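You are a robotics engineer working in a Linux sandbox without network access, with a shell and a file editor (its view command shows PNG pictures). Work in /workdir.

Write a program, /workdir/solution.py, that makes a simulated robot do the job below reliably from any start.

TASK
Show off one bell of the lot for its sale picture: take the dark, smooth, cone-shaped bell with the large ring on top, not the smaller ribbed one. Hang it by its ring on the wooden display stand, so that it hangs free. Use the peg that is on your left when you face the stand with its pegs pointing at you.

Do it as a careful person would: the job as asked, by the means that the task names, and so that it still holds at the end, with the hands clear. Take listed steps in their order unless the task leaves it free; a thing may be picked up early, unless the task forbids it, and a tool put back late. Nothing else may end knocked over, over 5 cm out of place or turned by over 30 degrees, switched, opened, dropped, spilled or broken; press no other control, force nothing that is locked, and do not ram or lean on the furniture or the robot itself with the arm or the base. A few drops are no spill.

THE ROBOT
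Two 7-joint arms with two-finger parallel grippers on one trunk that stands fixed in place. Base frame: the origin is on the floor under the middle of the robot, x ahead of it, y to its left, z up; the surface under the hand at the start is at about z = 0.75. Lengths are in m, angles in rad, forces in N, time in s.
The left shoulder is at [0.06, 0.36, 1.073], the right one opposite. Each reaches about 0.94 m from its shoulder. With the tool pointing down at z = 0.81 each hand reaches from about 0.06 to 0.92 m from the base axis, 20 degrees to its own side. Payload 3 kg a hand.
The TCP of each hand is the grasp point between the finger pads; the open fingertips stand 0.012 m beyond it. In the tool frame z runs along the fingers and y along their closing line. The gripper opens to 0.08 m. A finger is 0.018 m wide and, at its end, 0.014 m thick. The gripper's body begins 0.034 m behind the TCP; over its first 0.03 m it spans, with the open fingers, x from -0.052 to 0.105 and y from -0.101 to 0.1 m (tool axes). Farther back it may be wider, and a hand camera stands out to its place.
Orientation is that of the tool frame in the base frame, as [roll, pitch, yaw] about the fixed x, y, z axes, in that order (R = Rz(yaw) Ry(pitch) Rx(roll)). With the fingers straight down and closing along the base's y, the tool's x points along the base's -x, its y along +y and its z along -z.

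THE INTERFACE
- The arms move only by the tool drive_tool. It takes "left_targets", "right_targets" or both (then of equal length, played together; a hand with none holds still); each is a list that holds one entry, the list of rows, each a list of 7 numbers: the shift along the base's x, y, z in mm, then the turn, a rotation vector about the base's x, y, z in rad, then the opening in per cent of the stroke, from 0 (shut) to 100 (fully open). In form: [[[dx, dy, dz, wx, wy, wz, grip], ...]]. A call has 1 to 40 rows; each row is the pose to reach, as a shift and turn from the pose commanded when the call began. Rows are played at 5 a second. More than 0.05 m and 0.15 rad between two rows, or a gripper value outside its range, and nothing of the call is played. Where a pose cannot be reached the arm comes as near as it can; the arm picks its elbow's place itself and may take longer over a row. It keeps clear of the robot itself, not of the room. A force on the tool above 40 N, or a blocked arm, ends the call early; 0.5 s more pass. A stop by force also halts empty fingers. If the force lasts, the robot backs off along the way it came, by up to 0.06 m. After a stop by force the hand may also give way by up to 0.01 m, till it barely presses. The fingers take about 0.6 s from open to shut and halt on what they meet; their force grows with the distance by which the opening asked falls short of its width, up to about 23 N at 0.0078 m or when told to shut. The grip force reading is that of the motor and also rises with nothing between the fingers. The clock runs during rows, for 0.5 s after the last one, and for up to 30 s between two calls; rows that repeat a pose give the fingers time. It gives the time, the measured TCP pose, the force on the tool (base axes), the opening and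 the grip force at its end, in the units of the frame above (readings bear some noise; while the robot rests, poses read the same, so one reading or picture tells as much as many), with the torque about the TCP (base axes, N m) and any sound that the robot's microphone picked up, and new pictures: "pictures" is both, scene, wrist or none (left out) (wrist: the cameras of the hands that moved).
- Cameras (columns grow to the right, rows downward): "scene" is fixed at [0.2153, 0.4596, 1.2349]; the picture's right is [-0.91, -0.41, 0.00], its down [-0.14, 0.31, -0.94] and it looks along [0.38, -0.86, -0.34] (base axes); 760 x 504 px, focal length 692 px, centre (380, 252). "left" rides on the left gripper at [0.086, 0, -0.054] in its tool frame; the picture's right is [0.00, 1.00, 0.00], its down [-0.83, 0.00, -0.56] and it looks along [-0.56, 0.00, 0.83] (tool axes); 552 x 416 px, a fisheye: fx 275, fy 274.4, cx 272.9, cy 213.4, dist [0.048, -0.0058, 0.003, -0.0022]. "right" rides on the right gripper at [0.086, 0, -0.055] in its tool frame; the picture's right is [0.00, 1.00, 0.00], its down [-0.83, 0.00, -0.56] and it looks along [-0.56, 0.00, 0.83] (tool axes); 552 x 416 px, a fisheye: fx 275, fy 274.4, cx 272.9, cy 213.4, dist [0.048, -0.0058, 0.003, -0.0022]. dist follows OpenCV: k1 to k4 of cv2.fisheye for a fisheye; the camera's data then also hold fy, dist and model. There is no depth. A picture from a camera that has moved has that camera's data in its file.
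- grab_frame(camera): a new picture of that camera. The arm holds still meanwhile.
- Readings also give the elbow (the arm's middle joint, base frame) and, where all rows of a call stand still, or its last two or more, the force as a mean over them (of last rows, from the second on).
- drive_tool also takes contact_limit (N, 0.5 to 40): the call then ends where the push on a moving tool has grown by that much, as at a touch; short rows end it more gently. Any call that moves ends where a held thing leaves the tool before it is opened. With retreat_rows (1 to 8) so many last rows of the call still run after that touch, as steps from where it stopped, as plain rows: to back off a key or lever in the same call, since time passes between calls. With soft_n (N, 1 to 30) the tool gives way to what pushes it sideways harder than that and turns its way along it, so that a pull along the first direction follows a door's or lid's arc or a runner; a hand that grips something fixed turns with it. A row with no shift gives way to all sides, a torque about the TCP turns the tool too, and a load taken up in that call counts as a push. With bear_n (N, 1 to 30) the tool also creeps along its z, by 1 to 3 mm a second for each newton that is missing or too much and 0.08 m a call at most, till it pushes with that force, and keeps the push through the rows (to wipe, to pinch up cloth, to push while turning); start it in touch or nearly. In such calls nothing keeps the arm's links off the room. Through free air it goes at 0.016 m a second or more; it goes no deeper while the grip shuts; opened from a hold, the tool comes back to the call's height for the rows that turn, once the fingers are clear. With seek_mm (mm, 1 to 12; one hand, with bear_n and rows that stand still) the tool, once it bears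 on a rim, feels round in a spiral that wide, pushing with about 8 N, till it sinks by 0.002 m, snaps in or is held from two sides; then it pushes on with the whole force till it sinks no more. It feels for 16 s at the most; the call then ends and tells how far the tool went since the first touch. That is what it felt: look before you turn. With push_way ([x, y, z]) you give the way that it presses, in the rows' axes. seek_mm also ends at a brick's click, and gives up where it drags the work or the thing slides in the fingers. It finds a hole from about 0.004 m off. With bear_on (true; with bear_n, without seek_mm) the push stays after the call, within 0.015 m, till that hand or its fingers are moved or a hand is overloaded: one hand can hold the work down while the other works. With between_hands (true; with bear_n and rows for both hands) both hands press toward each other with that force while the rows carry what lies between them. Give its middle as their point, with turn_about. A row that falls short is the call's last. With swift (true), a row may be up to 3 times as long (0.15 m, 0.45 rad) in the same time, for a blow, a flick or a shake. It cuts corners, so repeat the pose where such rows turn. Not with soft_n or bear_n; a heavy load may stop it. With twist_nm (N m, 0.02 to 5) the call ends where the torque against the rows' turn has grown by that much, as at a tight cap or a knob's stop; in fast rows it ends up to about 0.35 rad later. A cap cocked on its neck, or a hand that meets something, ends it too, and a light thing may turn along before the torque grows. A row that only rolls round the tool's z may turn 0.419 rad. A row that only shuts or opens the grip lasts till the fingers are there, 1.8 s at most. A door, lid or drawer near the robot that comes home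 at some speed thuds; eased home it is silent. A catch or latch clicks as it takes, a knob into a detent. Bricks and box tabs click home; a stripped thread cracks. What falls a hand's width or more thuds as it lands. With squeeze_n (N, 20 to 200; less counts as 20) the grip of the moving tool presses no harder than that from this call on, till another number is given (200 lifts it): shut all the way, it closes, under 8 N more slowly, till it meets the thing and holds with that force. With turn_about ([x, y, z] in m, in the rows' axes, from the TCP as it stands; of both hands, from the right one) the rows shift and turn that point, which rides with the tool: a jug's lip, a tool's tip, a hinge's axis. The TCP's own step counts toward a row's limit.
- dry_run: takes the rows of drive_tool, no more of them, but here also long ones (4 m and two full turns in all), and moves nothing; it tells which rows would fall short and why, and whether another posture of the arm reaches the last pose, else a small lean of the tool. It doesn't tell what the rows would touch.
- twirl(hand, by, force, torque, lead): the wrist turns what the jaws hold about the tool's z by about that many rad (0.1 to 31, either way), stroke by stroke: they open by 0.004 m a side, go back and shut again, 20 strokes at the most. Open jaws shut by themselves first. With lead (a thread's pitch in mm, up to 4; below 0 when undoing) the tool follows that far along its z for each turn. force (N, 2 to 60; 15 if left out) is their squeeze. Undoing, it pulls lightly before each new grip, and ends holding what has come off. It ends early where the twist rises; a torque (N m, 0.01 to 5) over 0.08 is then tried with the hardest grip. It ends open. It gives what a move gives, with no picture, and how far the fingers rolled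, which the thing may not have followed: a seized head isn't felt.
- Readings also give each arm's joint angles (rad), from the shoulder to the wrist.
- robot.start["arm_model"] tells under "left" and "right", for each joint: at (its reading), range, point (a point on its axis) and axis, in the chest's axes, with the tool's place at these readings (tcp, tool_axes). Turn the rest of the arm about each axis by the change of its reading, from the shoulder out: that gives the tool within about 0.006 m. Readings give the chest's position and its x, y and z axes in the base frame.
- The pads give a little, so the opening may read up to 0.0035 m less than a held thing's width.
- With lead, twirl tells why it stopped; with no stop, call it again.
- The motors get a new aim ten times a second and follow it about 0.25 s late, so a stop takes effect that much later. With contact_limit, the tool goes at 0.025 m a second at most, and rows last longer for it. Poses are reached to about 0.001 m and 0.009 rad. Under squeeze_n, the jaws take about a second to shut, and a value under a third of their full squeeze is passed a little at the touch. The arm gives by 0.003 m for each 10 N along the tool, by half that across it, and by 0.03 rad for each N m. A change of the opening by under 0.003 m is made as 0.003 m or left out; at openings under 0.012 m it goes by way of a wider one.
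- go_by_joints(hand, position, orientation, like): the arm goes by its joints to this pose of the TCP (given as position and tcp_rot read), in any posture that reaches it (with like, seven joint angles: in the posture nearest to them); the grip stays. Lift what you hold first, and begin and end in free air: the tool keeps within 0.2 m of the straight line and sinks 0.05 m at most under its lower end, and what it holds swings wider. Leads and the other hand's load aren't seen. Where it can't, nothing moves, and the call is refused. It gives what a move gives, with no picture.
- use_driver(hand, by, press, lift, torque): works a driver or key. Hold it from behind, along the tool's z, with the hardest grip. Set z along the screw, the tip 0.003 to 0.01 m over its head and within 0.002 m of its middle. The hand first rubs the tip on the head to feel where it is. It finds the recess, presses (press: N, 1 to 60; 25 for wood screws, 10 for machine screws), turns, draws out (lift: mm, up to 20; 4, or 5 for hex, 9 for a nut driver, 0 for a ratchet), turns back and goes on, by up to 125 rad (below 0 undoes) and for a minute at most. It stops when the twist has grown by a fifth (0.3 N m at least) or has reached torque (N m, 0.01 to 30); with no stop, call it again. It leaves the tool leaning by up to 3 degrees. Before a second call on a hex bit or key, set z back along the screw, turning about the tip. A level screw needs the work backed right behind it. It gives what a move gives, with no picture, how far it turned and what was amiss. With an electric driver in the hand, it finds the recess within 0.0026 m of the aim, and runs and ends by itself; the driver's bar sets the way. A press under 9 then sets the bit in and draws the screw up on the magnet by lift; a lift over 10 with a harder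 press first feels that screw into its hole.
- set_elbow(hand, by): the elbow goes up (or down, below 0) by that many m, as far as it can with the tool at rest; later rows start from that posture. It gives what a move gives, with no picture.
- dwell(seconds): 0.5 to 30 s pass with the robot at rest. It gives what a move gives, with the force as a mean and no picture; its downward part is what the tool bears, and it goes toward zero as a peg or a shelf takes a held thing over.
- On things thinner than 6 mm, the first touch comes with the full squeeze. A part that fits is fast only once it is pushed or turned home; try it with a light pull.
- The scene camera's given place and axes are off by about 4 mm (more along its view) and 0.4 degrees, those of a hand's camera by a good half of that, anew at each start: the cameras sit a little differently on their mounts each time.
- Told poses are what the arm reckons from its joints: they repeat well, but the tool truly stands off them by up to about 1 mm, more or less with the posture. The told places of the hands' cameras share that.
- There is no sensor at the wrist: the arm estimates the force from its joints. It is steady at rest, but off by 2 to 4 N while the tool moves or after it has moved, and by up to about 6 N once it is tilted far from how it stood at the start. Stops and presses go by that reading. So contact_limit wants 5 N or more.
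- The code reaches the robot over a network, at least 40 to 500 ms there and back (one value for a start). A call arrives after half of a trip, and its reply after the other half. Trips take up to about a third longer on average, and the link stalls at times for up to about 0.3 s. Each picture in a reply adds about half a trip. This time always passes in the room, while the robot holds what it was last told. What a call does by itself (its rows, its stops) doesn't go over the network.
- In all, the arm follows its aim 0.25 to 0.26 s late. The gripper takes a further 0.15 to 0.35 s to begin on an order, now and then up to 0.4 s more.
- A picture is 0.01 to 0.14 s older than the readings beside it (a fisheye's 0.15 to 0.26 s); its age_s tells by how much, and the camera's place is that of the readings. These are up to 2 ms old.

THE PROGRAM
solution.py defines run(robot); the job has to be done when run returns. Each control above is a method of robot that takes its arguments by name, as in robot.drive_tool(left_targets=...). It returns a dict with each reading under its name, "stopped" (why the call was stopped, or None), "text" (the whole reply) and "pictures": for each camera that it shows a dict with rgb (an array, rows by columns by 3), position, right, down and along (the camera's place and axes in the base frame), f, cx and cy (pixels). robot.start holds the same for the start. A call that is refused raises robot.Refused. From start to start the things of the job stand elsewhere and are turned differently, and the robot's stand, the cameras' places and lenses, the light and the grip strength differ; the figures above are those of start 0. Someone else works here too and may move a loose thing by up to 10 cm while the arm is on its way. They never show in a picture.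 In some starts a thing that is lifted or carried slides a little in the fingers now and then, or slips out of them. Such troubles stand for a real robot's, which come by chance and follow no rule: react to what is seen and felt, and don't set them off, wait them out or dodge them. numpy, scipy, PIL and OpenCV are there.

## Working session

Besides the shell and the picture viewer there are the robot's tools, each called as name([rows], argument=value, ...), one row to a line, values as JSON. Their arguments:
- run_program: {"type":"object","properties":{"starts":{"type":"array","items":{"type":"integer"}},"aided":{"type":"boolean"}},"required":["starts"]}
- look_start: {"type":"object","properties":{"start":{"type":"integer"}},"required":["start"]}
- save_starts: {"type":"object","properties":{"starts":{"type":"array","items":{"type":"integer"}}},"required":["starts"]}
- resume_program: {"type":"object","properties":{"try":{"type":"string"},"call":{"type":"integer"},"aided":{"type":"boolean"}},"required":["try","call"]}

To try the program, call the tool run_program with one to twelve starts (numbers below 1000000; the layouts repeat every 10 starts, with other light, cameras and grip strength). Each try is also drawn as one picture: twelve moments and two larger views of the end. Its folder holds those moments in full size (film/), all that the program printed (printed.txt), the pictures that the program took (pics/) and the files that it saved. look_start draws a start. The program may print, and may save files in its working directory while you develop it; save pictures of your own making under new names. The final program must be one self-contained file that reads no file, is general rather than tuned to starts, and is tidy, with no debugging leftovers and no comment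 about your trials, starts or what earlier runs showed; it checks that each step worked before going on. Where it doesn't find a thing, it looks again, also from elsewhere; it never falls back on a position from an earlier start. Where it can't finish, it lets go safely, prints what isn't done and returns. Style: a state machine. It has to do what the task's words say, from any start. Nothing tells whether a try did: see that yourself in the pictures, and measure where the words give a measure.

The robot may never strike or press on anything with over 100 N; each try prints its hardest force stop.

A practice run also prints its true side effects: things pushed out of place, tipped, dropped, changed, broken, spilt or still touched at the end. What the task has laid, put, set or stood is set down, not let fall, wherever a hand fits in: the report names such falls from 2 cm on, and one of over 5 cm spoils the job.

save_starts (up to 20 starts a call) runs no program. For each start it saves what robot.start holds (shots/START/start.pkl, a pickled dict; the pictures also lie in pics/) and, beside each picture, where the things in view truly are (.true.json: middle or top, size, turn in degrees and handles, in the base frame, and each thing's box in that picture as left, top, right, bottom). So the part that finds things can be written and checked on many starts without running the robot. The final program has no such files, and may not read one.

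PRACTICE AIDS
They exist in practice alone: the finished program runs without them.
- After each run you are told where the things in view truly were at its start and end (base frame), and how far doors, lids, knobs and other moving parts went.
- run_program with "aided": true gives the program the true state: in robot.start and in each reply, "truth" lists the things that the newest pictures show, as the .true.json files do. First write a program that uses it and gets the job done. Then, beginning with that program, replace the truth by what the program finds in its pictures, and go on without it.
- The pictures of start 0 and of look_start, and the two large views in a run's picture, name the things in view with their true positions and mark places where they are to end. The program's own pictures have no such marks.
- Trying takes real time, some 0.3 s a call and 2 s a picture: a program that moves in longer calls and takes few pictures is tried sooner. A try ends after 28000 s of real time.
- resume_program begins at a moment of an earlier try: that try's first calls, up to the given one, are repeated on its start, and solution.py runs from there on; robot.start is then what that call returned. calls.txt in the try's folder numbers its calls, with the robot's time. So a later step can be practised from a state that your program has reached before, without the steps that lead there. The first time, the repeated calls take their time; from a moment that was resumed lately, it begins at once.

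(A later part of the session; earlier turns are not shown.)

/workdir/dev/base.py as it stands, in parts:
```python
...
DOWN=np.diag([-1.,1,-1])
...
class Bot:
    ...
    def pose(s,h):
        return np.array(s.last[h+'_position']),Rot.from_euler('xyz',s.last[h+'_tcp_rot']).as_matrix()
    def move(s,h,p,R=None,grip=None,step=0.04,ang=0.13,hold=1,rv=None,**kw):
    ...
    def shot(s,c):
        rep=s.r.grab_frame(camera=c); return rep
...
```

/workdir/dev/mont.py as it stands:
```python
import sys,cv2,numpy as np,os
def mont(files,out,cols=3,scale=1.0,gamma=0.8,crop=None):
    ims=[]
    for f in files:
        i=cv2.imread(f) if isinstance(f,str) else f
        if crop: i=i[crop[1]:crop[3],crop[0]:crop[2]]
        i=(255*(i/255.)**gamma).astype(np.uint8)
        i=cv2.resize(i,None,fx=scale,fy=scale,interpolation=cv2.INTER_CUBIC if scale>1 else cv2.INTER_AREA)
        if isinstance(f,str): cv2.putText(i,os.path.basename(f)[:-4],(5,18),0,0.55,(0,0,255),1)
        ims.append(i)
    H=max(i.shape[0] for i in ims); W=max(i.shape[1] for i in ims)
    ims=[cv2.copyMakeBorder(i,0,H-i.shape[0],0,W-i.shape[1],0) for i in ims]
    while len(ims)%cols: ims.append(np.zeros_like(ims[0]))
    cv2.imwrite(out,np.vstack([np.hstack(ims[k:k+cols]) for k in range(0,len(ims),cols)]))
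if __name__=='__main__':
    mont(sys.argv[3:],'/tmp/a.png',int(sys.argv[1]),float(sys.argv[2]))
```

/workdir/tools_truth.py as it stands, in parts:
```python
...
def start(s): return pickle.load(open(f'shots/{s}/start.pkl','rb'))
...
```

View /tmp/a.png

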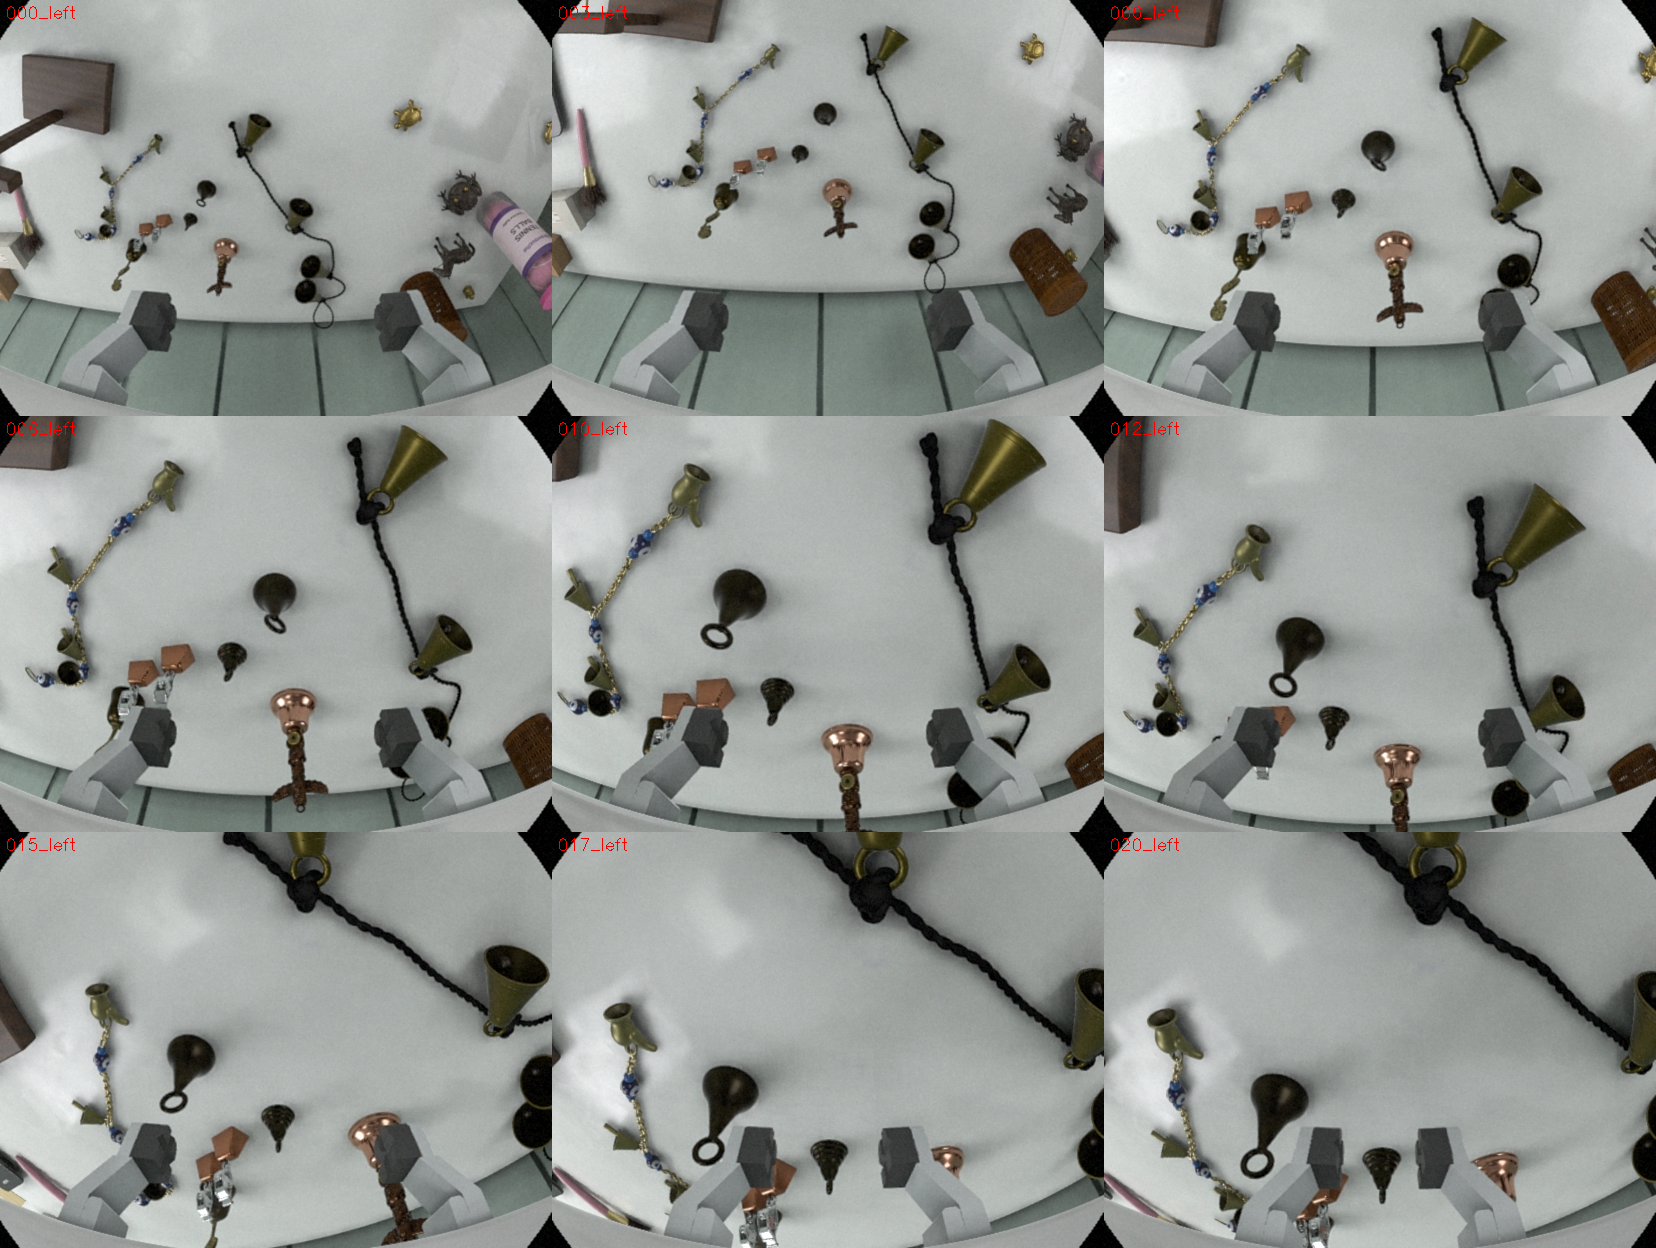

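```bash
cd /workdir; P=runs/002_start8/pics; python3 dev/mont.py 3 1 $P/035_left.png $P/037_left.png $P/040_left.png $P/042_left.png $P/044_left.png $P/047_left.png $P/049_left.png $P/051_left.png $P/053_right.png; python3 -c "
import sys; sys.path.insert(0,'dev')
from mont import mont
P='$P/'
mont([P+'023_scene.png',P+'052_scene.png'],'/tmp/b.png',2,1.2)"
```

```text
(no output)
```

View /tmp/a.png

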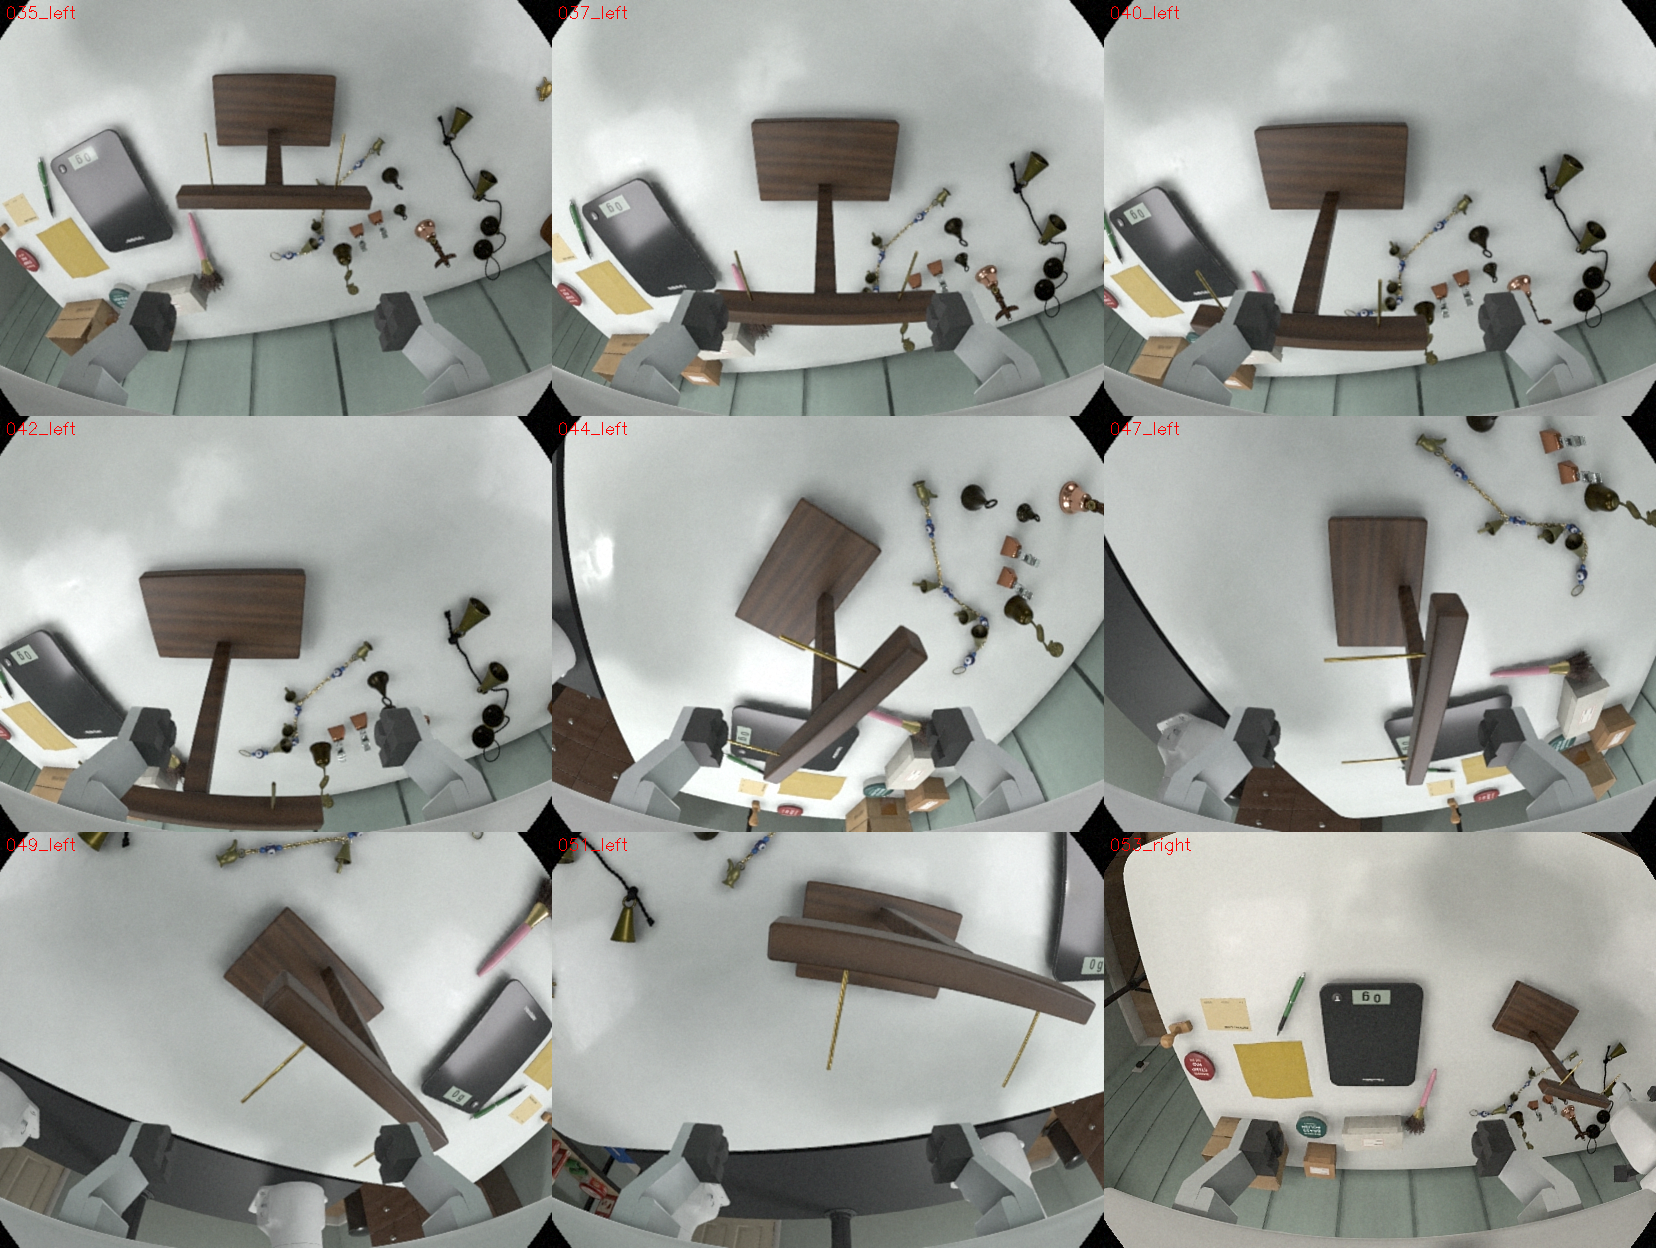

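View /tmp/b.png

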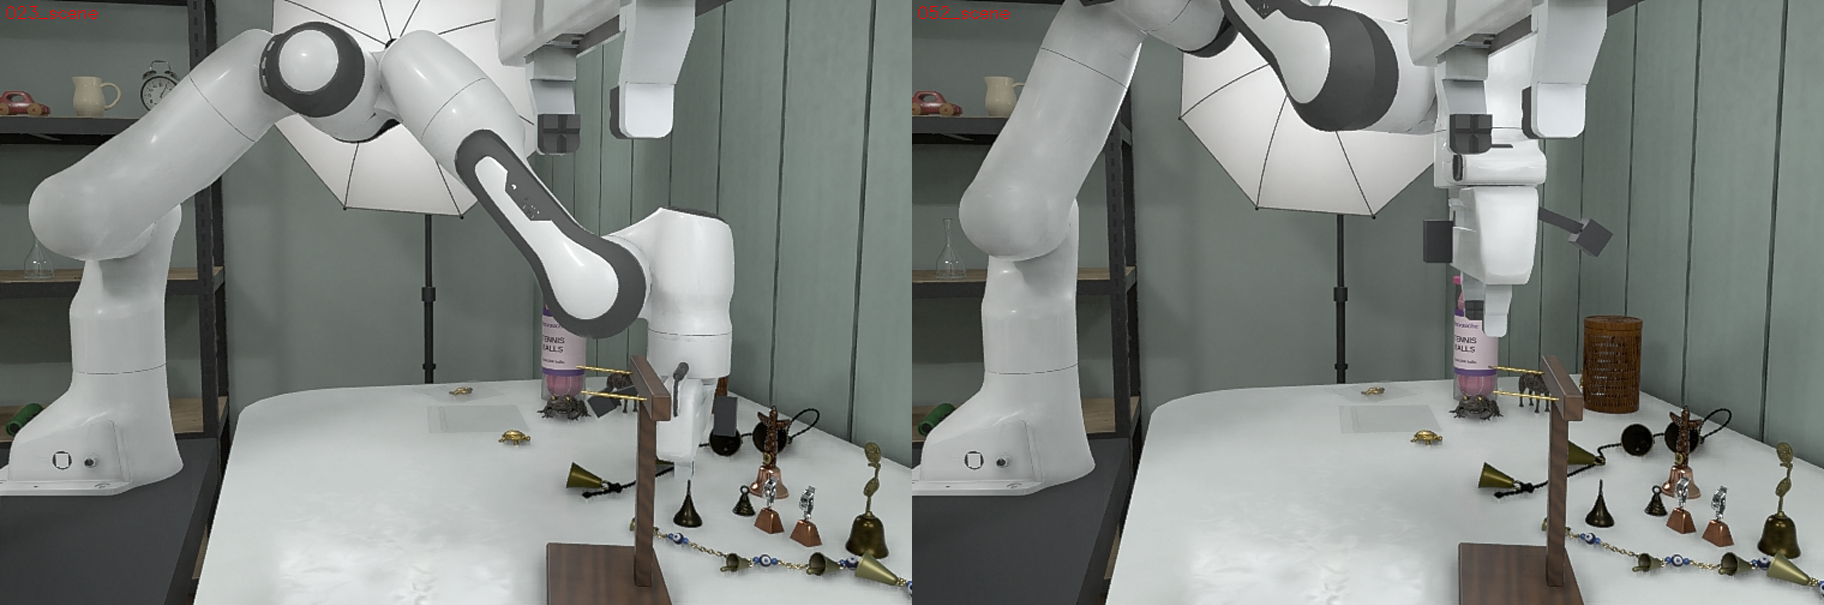

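```bash
cd /workdir; cat > dev/cam.py <<'EOF'
import numpy as np, cv2, json, math
from scipy.spatial.transform import Rotation as Rot
def Rz(a): return Rot.from_euler('z',a).as_matrix()
def Ry(a): return Rot.from_euler('y',a).as_matrix()
def Rx(a): return Rot.from_euler('x',a).as_matrix()
def loadpic(path):
    d=json.load(open(path+'.json')); d['rgb']=cv2.imread(path+'.png')[:,:,::-1].copy(); return d
class Cam:
    def __init__(s,d):
        s.rgb=d['rgb']; s.p=np.array(d['position'],float)
        A=np.array([d['right'],d['down'],d['along']],float); U,_,V=np.linalg.svd(A); s.A=U@V
        s.f=np.array([d['f'],d.get('fy',d['f'])]); s.c=np.array([d['cx'],d['cy']])
        s.k=np.array(d['dist']) if d.get('model')=='fisheye' else None
    def proj(s,P):
        q=(np.asarray(P)-s.p)@s.A.T
        if s.k is None: return q[...,:2]/q[...,2:]*s.f+s.c
        r=np.hypot(q[...,0],q[...,1])+1e-12; t=np.arctan2(r,q[...,2]); t2=t*t; k=s.k
        td=t*(1+t2*(k[0]+t2*(k[1]+t2*(k[2]+t2*k[3]))))
        return q[...,:2]*(td/r)[...,None]*s.f+s.c
    def ray(s,uv):
        m=(np.asarray(uv,float)-s.c)/s.f
        if s.k is None: d=np.concatenate([m,np.ones(m.shape[:-1]+(1,))],-1)
        else:
            td=np.hypot(m[...,0],m[...,1])+1e-12; t=td.copy(); k=s.k
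            for _ in range(8):
                t2=t*t; t=td/(1+t2*(k[0]+t2*(k[1]+t2*(k[2]+t2*k[3]))))
            d=np.concatenate([m*(np.sin(t)/td)[...,None],np.cos(t)[...,None]],-1)
        d=d@s.A; return d/np.linalg.norm(d,axis=-1,keepdims=True)
def boxedges(lo,hi,n=12):
    c=np.array([[ (lo,hi)[(i>>k)&1][k] for k in range(3)] for i in range(8)]); E=[]
    for i in range(8):
        for k in range(3):
            if not (i>>k)&1: E.append(np.linspace(c[i],c[i|1<<k],n))
    return E
def overlay(cam,lines,box,scale,gamma=0.7,col=(0,255,0)):
    x0,y0,x1,y1=[int(v) for v in box]
    im=cv2.copyMakeBorder(cam.rgb[:,:,::-1],400,400,400,400,0)[y0+400:y1+400,x0+400:x1+400]; im=(255*(im/255.)**gamma).astype(np.uint8)
    im=cv2.resize(im,None,fx=scale,fy=scale,interpolation=cv2.INTER_CUBIC)
    for L in lines:
        uv=(cam.proj(L)-[x0,y0]+0.5)*scale-0.5
        cv2.polylines(im,[np.round(uv*16).astype(np.int32)],False,col,1,cv2.LINE_AA,4)
    return im
EOF
cat > /tmp/h.py <<'EOF'
import sys; sys.path.insert(0,'dev'); sys.path.insert(0,'.')
from cam import *; from mont import mont; import pickle
def handlines(w):
    E=[]
    E+=boxedges([-.009,w/2,-.008],[.009,w/2+.015,.012],2)+boxedges([-.009,-w/2-.015,-.008],[.009,-w/2,.012],2)
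    E+=boxedges([-.011,w/2,-.034],[.011,w/2+.027,-.008],2)+boxedges([-.011,-w/2-.027,-.034],[.011,-w/2,-.008],2)
    E+=boxedges([-.02,-.102,-.06],[.02,.102,-.034],2)
    E+=boxedges([-.031,-.104,-.1],[.031,.104,-.06],2)
    E+=boxedges([-.052,-.015,-.09],[-.031,.015,-.055],2)
    E+=boxedges([.068,-.015,-.078],[.107,.015,-.04],2)
    return E
tiles=[]
for s,h in [(0,'left'),(4,'right'),(6,'right'),(7,'right'),(5,'right'),(2,'left')]:
    d=pickle.load(open(f'shots/{s}/start.pkl','rb')); c=Cam(d['pictures']['scene'])
    p=np.array(d[h+'_position']); R=Rot.from_euler('xyz',d[h+'_tcp_rot']).as_matrix()
    L=[e@R.T+p for e in handlines(.08)]
    u=c.proj(p+[0,0,.06]); r=0.125*692/((p-c.p)@c.A[2])
    tiles.append(cv2.resize(overlay(c,L,[u[0]-r,u[1]-r*.8,u[0]+r,u[1]+r*.8],560/2/r),(560,448)))
mont(tiles,'/tmp/a.png',3,1,1)
EOF
python3 /tmp/h.py
```

```text
(no output)
```

View /tmp/a.png

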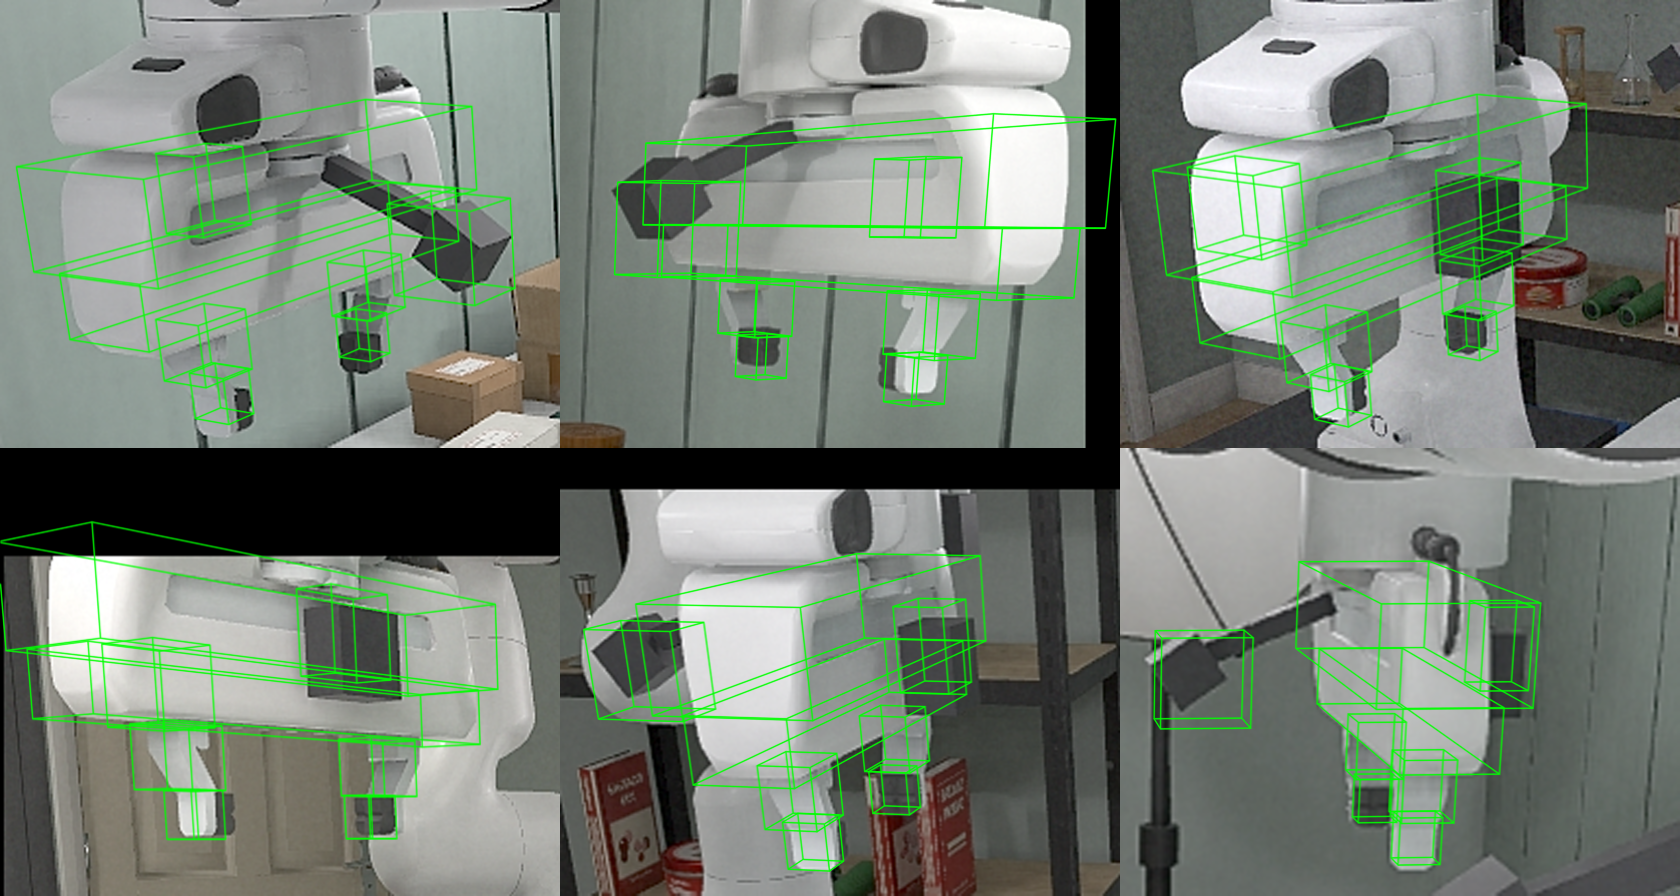

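```bash
cd /workdir; cat > /tmp/s.py <<'EOF'
import sys; sys.path.insert(0,'dev'); sys.path.insert(0,'.')
from cam import *; from mont import mont; import pickle
P='runs/002_start8/pics/'
R=Rz(math.radians(-107)); o=np.array([0.532,-0.117,0.75])
def lines():
    E=boxedges([-.08,-.05,0],[.08,.05,.015])+boxedges([-.008,.027,.015],[.008,.043,.178])+boxedges([-.08,.025,.178],[.08,.043,.198])
    for u in(-.05,.05): E.append(np.linspace([u,.025,.184],[u,-.025,.191],6))
    return [e@R.T+o for e in E]
tiles=[]
for n in ['035','040','044','047','049','051']:
    c=Cam(loadpic(P+n+'_left')); L=lines(); uv=c.proj(np.vstack(L)); m=(uv.min(0)+uv.max(0))/2; r=max(uv.max(0)-uv.min(0))/2+10
    tiles.append(cv2.resize(overlay(c,L,[m[0]-r,m[1]-r,m[0]+r,m[1]+r],600/2/r),(600,600)))
mont(tiles,'/tmp/a.png',3,1,1)
EOF
python3 /tmp/s.py
```

```text
(no output)
```

View /tmp/a.png

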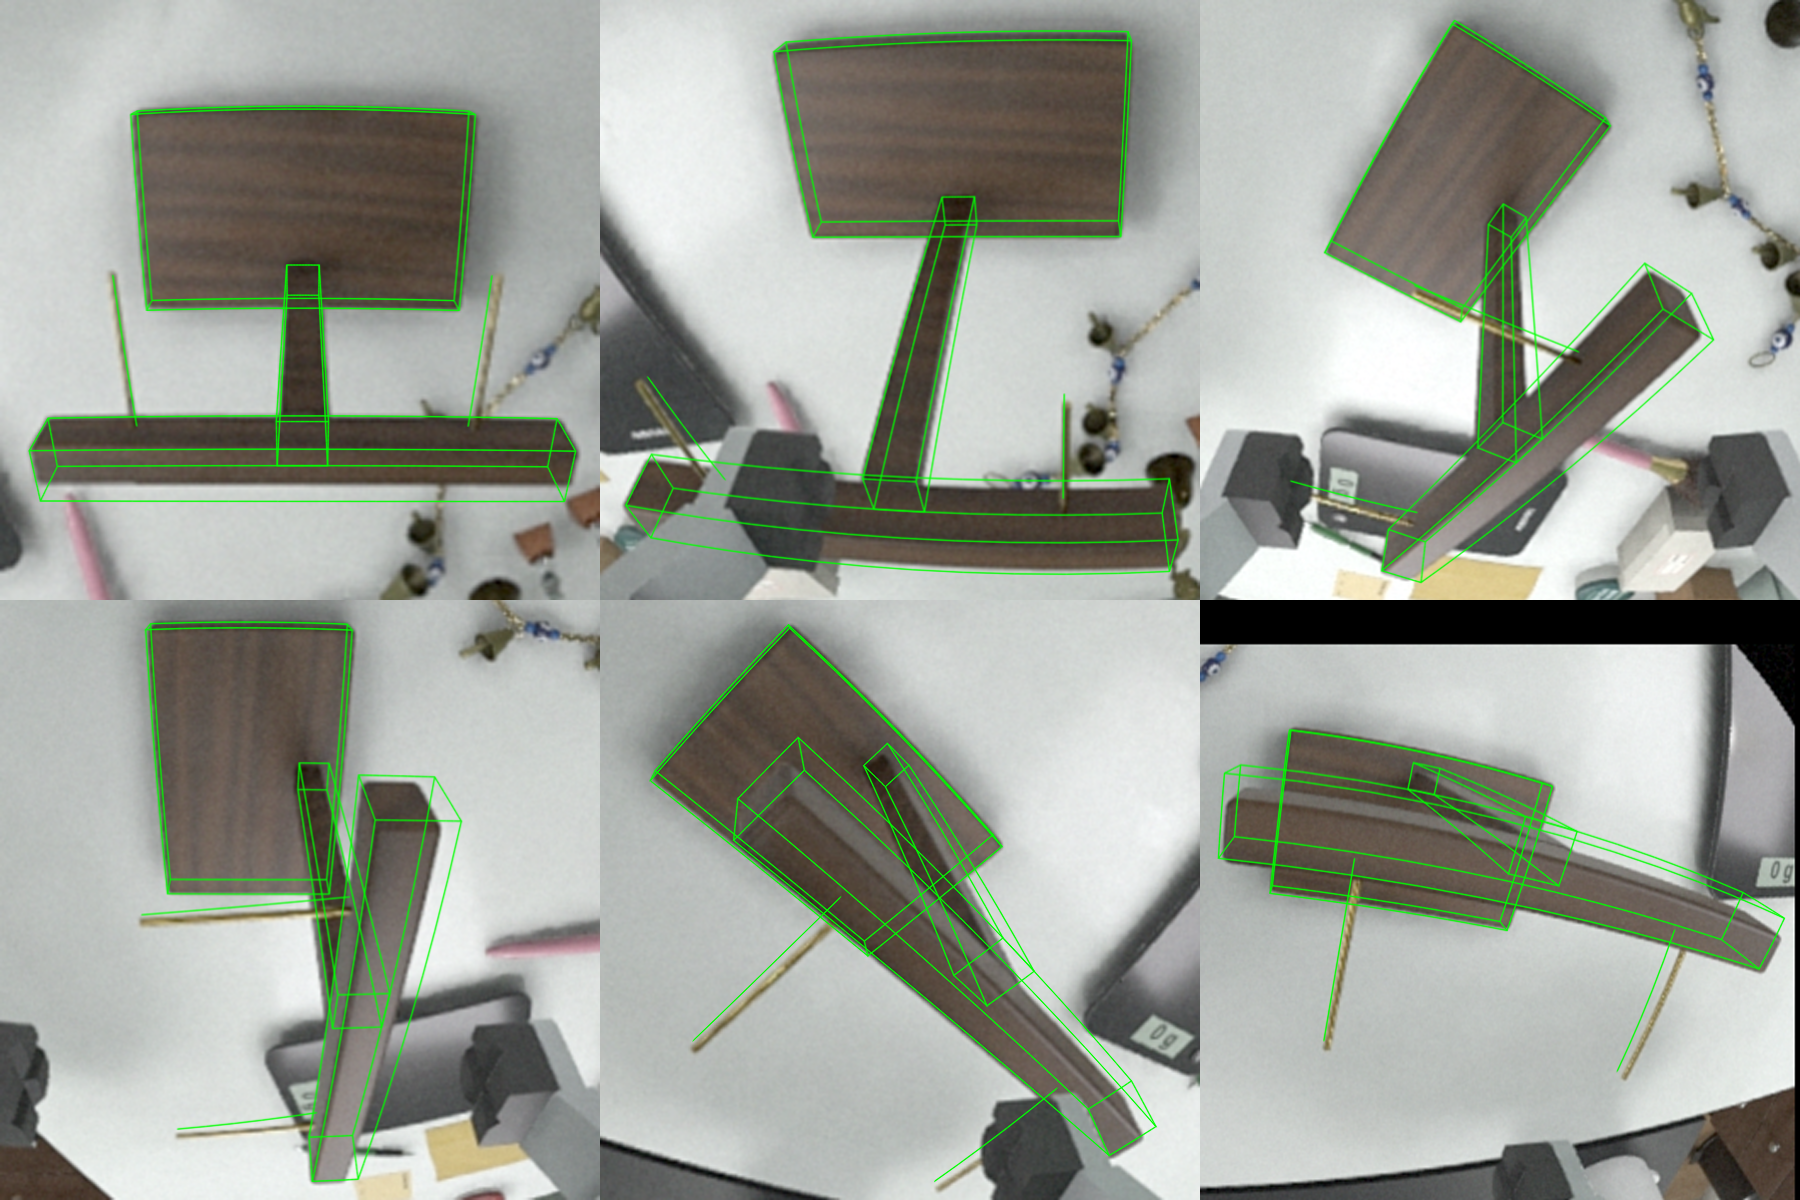

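```bash
cd /workdir; cat > /tmp/fit_stand.py <<'EOF'
import sys; sys.path.insert(0,'dev'); sys.path.insert(0,'.')
from cam import *; from mont import mont
from scipy.optimize import least_squares
from scipy.ndimage import map_coordinates
P='runs/002_start8/pics/'
cams=[Cam(loadpic(P+n+'_left')) for n in ['033','035','037','040','042','044','047','049','051']]
names='x y yaw hb pu pv0 pv1 bu bv0 bv1 bz0 bz1 au av dx dy dz rx ry rz dil gu gz0 gz1 gv1'.split()
x0=np.array([.532,-.117,math.radians(-107),.015,.008,.025,.039,.08,.025,.039,.18,.198,.08,.05,0,0,0,0,0,0,0,.05,.188,.193,-.025])
def boxes(x):
    d=dict(zip(names,x)); g=lambda *a:np.array(a)
    return [(g(-d['au'],-d['av'],0),g(d['au'],d['av'],d['hb'])),(g(-d['pu'],d['pv0'],d['hb']),g(d['pu'],d['pv1'],d['bz0'])),(g(-d['bu'],d['bv0'],d['bz0']),g(d['bu'],d['bv1'],d['bz1']))]
def adj(c,x):
    k=Cam.__new__(Cam); k.__dict__.update(c.__dict__); k.p=c.p+x[14:17]@c.A; k.A=Rot.from_rotvec(x[17:20]).as_matrix()@c.A; return k
def W(x,p): return p@Rz(x[2]).T+[x[0],x[1],.75]
def hit(o,d,B):
    h=np.zeros(len(d),bool)
    for lo,hi in B:
        t0=(lo-o)/d; t1=(hi-o)/d; h|=np.minimum(t0,t1).max(1)<np.maximum(t0,t1).min(1)
    return h
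def pt(x,b,fr):
    B=boxes(x); lo=np.array([B[i][0] for i in b]); hi=np.array([B[i][1] for i in b]); return lo+fr*(hi-lo)
def peg(x,s,t): return np.stack([s*x[21]+0*t,.025+(x[24]-.025)*t,x[22]+(x[23]-x[22])*t],1)
x=x0.copy()
for it,L in enumerate([8,6,4,3,3]):
    obs=[]
    for c0 in cams:
        c=adj(c0,x); o=(c.p-[x[0],x[1],.75])@Rz(x[2]); B=boxes(x); bi=[];fr=[];tg=[]
        for b,(lo,hi) in enumerate(B):
            for k in range(3):
                i,j=[a for a in range(3) if a!=k]
                for si in(0,1):
                    for sj in(0,1):
                        fi=(o[i]>hi[i]) if si else (o[i]<lo[i]); fj=(o[j]>hi[j]) if sj else (o[j]<lo[j])
                        if fi==fj: continue
                        n=max(2,int((hi[k]-lo[k])/.004))
                        for t in np.linspace(.15 if n<8 else .04,.85 if n<8 else .96,n):
                            f=np.zeros(3); f[k]=t; f[i]=si; f[j]=sj; bi.append(b); fr.append(f)
                            e=np.eye(3)[k]; nn=np.cross(e,lo+f*(hi-lo)-o); nn/=np.linalg.norm(nn)
                            if nn@((f-.5)*(hi-lo))<0: nn=-nn
                            tg.append(np.r_[e,nn])
        bi=np.array(bi);fr=np.array(fr);tg=np.array(tg); p=pt(x,bi,fr)
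        ok=~hit(o,p+.003*tg[:,3:]-o,B)&~hit(o,p+.0005*tg[:,3:]-o,B)
        uv=c.proj(W(x,p)); t2=c.proj(W(x,p+1e-4*tg[:,:3]))-uv; n2=np.c_[t2[:,1],-t2[:,0]]; n2/=np.linalg.norm(n2,axis=1)[:,None]
        n2*=np.sign(((c.proj(W(x,p+1e-4*tg[:,3:]))-uv)*n2).sum(1))[:,None]
        ok&=(uv[:,0]>20)&(uv[:,0]<530)&(uv[:,1]>10)&(uv[:,1]<390)&~((uv[:,1]>280)&(abs(abs(uv[:,0]-273)-160)<70))
        s=np.arange(-L-2,L+2.01,.25); g=c.rgb.astype(float)[:,:,1]
        S=uv[:,None]+s[None,:,None]*n2[:,None]; pr=map_coordinates(g,[S[...,1],S[...,0]],order=1)
        gr=pr[:,8:]-pr[:,:-8]; k=gr.argmax(1); sc=s[4:-4]; w=np.maximum(gr-.6*gr.max(1,keepdims=True),0)*(abs(sc[None]-sc[k][:,None])<2); e=(w*sc).sum(1)/(w.sum(1)+1e-9)
        ok&=gr.max(1)>35
        pegs=[]
        for sg in(-1,1):
            t=np.linspace(.1,.92,25); u=c.proj(W(x,peg(x,sg,t))); tt=c.proj(W(x,peg(x,sg,t+.01)))-u; nn=np.c_[tt[:,1],-tt[:,0]]; nn/=np.linalg.norm(nn,axis=1)[:,None]
            rgb=c.rgb.astype(float); yel=(rgb[...,0]+rgb[...,1])/2-rgb[...,2]; ss=np.arange(-L-4,L+4.01,.25)
            S=u[:,None]+ss[None,:,None]*nn[:,None]; pr=map_coordinates(yel,[S[...,1],S[...,0]],order=1); pr-=np.median(pr,1,keepdims=True); w=np.maximum(pr-.3*pr.max(1,keepdims=True),0); ee=(w*ss).sum(1)/(w.sum(1)+1e-9)
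            k=(pr.max(1)>18)&(u[:,1]<390)&~((u[:,1]>280)&(abs(abs(u[:,0]-273)-160)<70))&(u[:,0]>5)&(u[:,1]>5)&(u[:,0]<545)
            # tip
            tip=None
            if k[-4:].all():
                ts=np.linspace(.85,1.15,61); uu=c.proj(W(x,peg(x,sg,ts)))+np.median(ee[-4:])*nn[-1]; v=map_coordinates(yel,[uu[:,1],uu[:,0]],order=1); th=(v[:15].mean()+v[-12:].mean())/2
                tip=(uu[min(60,int((v>th).sum()))],tt[-1]/np.linalg.norm(tt[-1]))
            pegs.append((sg,t[k],(u+ee[:,None]*nn)[k],nn[k],tip))
        obs.append((c0,bi[ok],fr[ok],(uv+e[:,None]*n2)[ok],n2[ok],pegs))
    def res(x):
        r=[]
        for c0,bi,fr,uv,n2,pegs in obs:
            c=adj(c0,x)
            if len(bi): r.append(((c.proj(W(x,pt(x,bi,fr)))-uv)*n2).sum(1)+x[20]*1000)
            for sg,t,u,nn,tip in pegs:
                r.append(((c.proj(W(x,peg(x,sg,t)))-u)*nn).sum(1))
                if tip: r.append([2*(c.proj(W(x,peg(x,sg,np.array([1.]))))[0]-tip[0])@tip[1]])
        return np.concatenate(r+[x[14:17]/.003,x[17:20]/.006])
    sol=least_squares(res,x,loss='cauchy',f_scale=.5,x_scale=1e-3); x=sol.x
    print(len(sol.fun),np.median(abs(sol.fun)))
print({n:round(v*1000,2) for n,v in zip(names,x.tolist())}, math.degrees(x[2]))
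EOF
python3 /tmp/fit_stand.py
```

```text
2118 0.1503568161190718
2067 0.14739398697224518
2045 0.14384490944211586
2040 0.14315677368500812
2038 0.14269226717014027
{'x': 532.78, 'y': -117.17, 'yaw': -1867.33, 'hb': 14.07, 'pu': 7.39, 'pv0': 23.65, 'pv1': 36.28, 'bu': 79.37, 'bv0': 23.4, 'bv1': 36.53, 'bz0': 177.56, 'bz1': 195.76, 'au': 79.56, 'av': 49.55, 'dx': -1.1, 'dy': -2.23, 'dz': 4.33, 'rx': 3.2, 'ry': -3.39, 'rz': 3.42, 'dil': 0.12, 'gu': 49.93, 'gz0': 185.79, 'gz1': 190.63, 'gv1': -26.3} -106.9898417387377
```

```bash
cd /workdir; cat dev/base.py > solution.py; cat >> solution.py <<'EOF'
def wrap(a,p=2*math.pi): return (a+p/2)%p-p/2
def run(robot):
    b=Bot(robot)
    T={t['name']:t for t in robot.start['truth']}
    def look(h,tag=''):
        r=b.shot(h)
        seen=False
        for t in r['truth']:
            T[t['name']]=t
            if t['name']=='ring top bell': seen=True
        t=T['ring top bell']; p,R=b.pose(hand)
        print('   look',h,tag,'t',b.last['time_s'],'bell',seen,t['centre'],t['yaw'],t.get('tilt'),'rel',np.round((np.array(t['centre'])-p)@R*1000,1),'peg',T['left peg of the display stand']['top'])
    c=np.array(T['ring top bell']['centre'])
    hand=h='left' if c[1]>0 else 'right'; o='right' if h=='left' else 'left'
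    b.move(o,[0.36,-0.45 if o=='right' else .45,1.12],DOWN)
    b.move(h,[c[0],c[1],1.05],DOWN); look(h)
    for z in [0.90,0.85,0.82,0.805,0.7925]:
        for k in range(3):
            t=T['ring top bell']; c=np.array(t['centre']); a=wrap(math.radians(t['yaw']-90),math.pi)
            b.move(h,[c[0],c[1],z],Rz(a)@DOWN,grip=45,step=0.02); look(h)
            if np.linalg.norm(np.array(T['ring top bell']['centre'])-c)<.003: break
            b.move(h,[c[0],c[1],0.86])
    p,R=b.pose(h)
    r=b.move(h,p,R,grip=0,hold=6); look(h,'closed'); look('scene')
    print(r['text'][:300])
    b.move(h,p+[0,0,.03],R,step=0.01); look(h,'lift')
    b.move(h,[p[0],p[1],1.02],R,step=0.03); look(h,'high')
    pg=T['left peg of the display stand']; yaw=math.radians(pg['yaw']); v=np.array([-math.sin(yaw),math.cos(yaw),0])
    a=wrap(yaw+math.pi/2,math.pi)
    mid=np.array(pg['top']); R=Rz(a)@DOWN
    q=mid-0.05*v; b.move(h,[q[0],q[1],1.02],R); look(h,'over')
    pg=T['left peg of the display stand']; mid=np.array(pg['top'])
    t=T['ring top bell']; p,_=b.pose(h); off=np.array(t['centre'])+[0,0,0.0158]-p
    print('off',off)
    def at(dv,dz=0): 
        q=mid+dv*v; q[2]=0.94-dv*0.097+dz; return q-off
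    b.move(h,at(-.05,.03),R); look(h)
    b.move(h,at(-.045),R,step=.01); look(h,'front')
    b.move(h,at(-.028),R,step=.005); look(h,'tip')
    b.move(h,at(-.012),R,step=.004); look(h,'on')
    b.move(h,at(0),R,step=.004); look(h,'mid'); look('scene')
    b.move(h,at(0,-.003),R,step=.002); look(h,'down')
    b.move(h,at(0,-.003),R,grip=28,hold=4); look(h,'open')
    b.move(h,at(0,-.003),R,grip=50,hold=4); look(h,'open2')
    b.move(h,at(0,.04),R,step=.01); look(h,'up')
    b.move(h,at(0,.10),R); look(h,'up'); look('scene')
EOF
```

```text
(no output)
```

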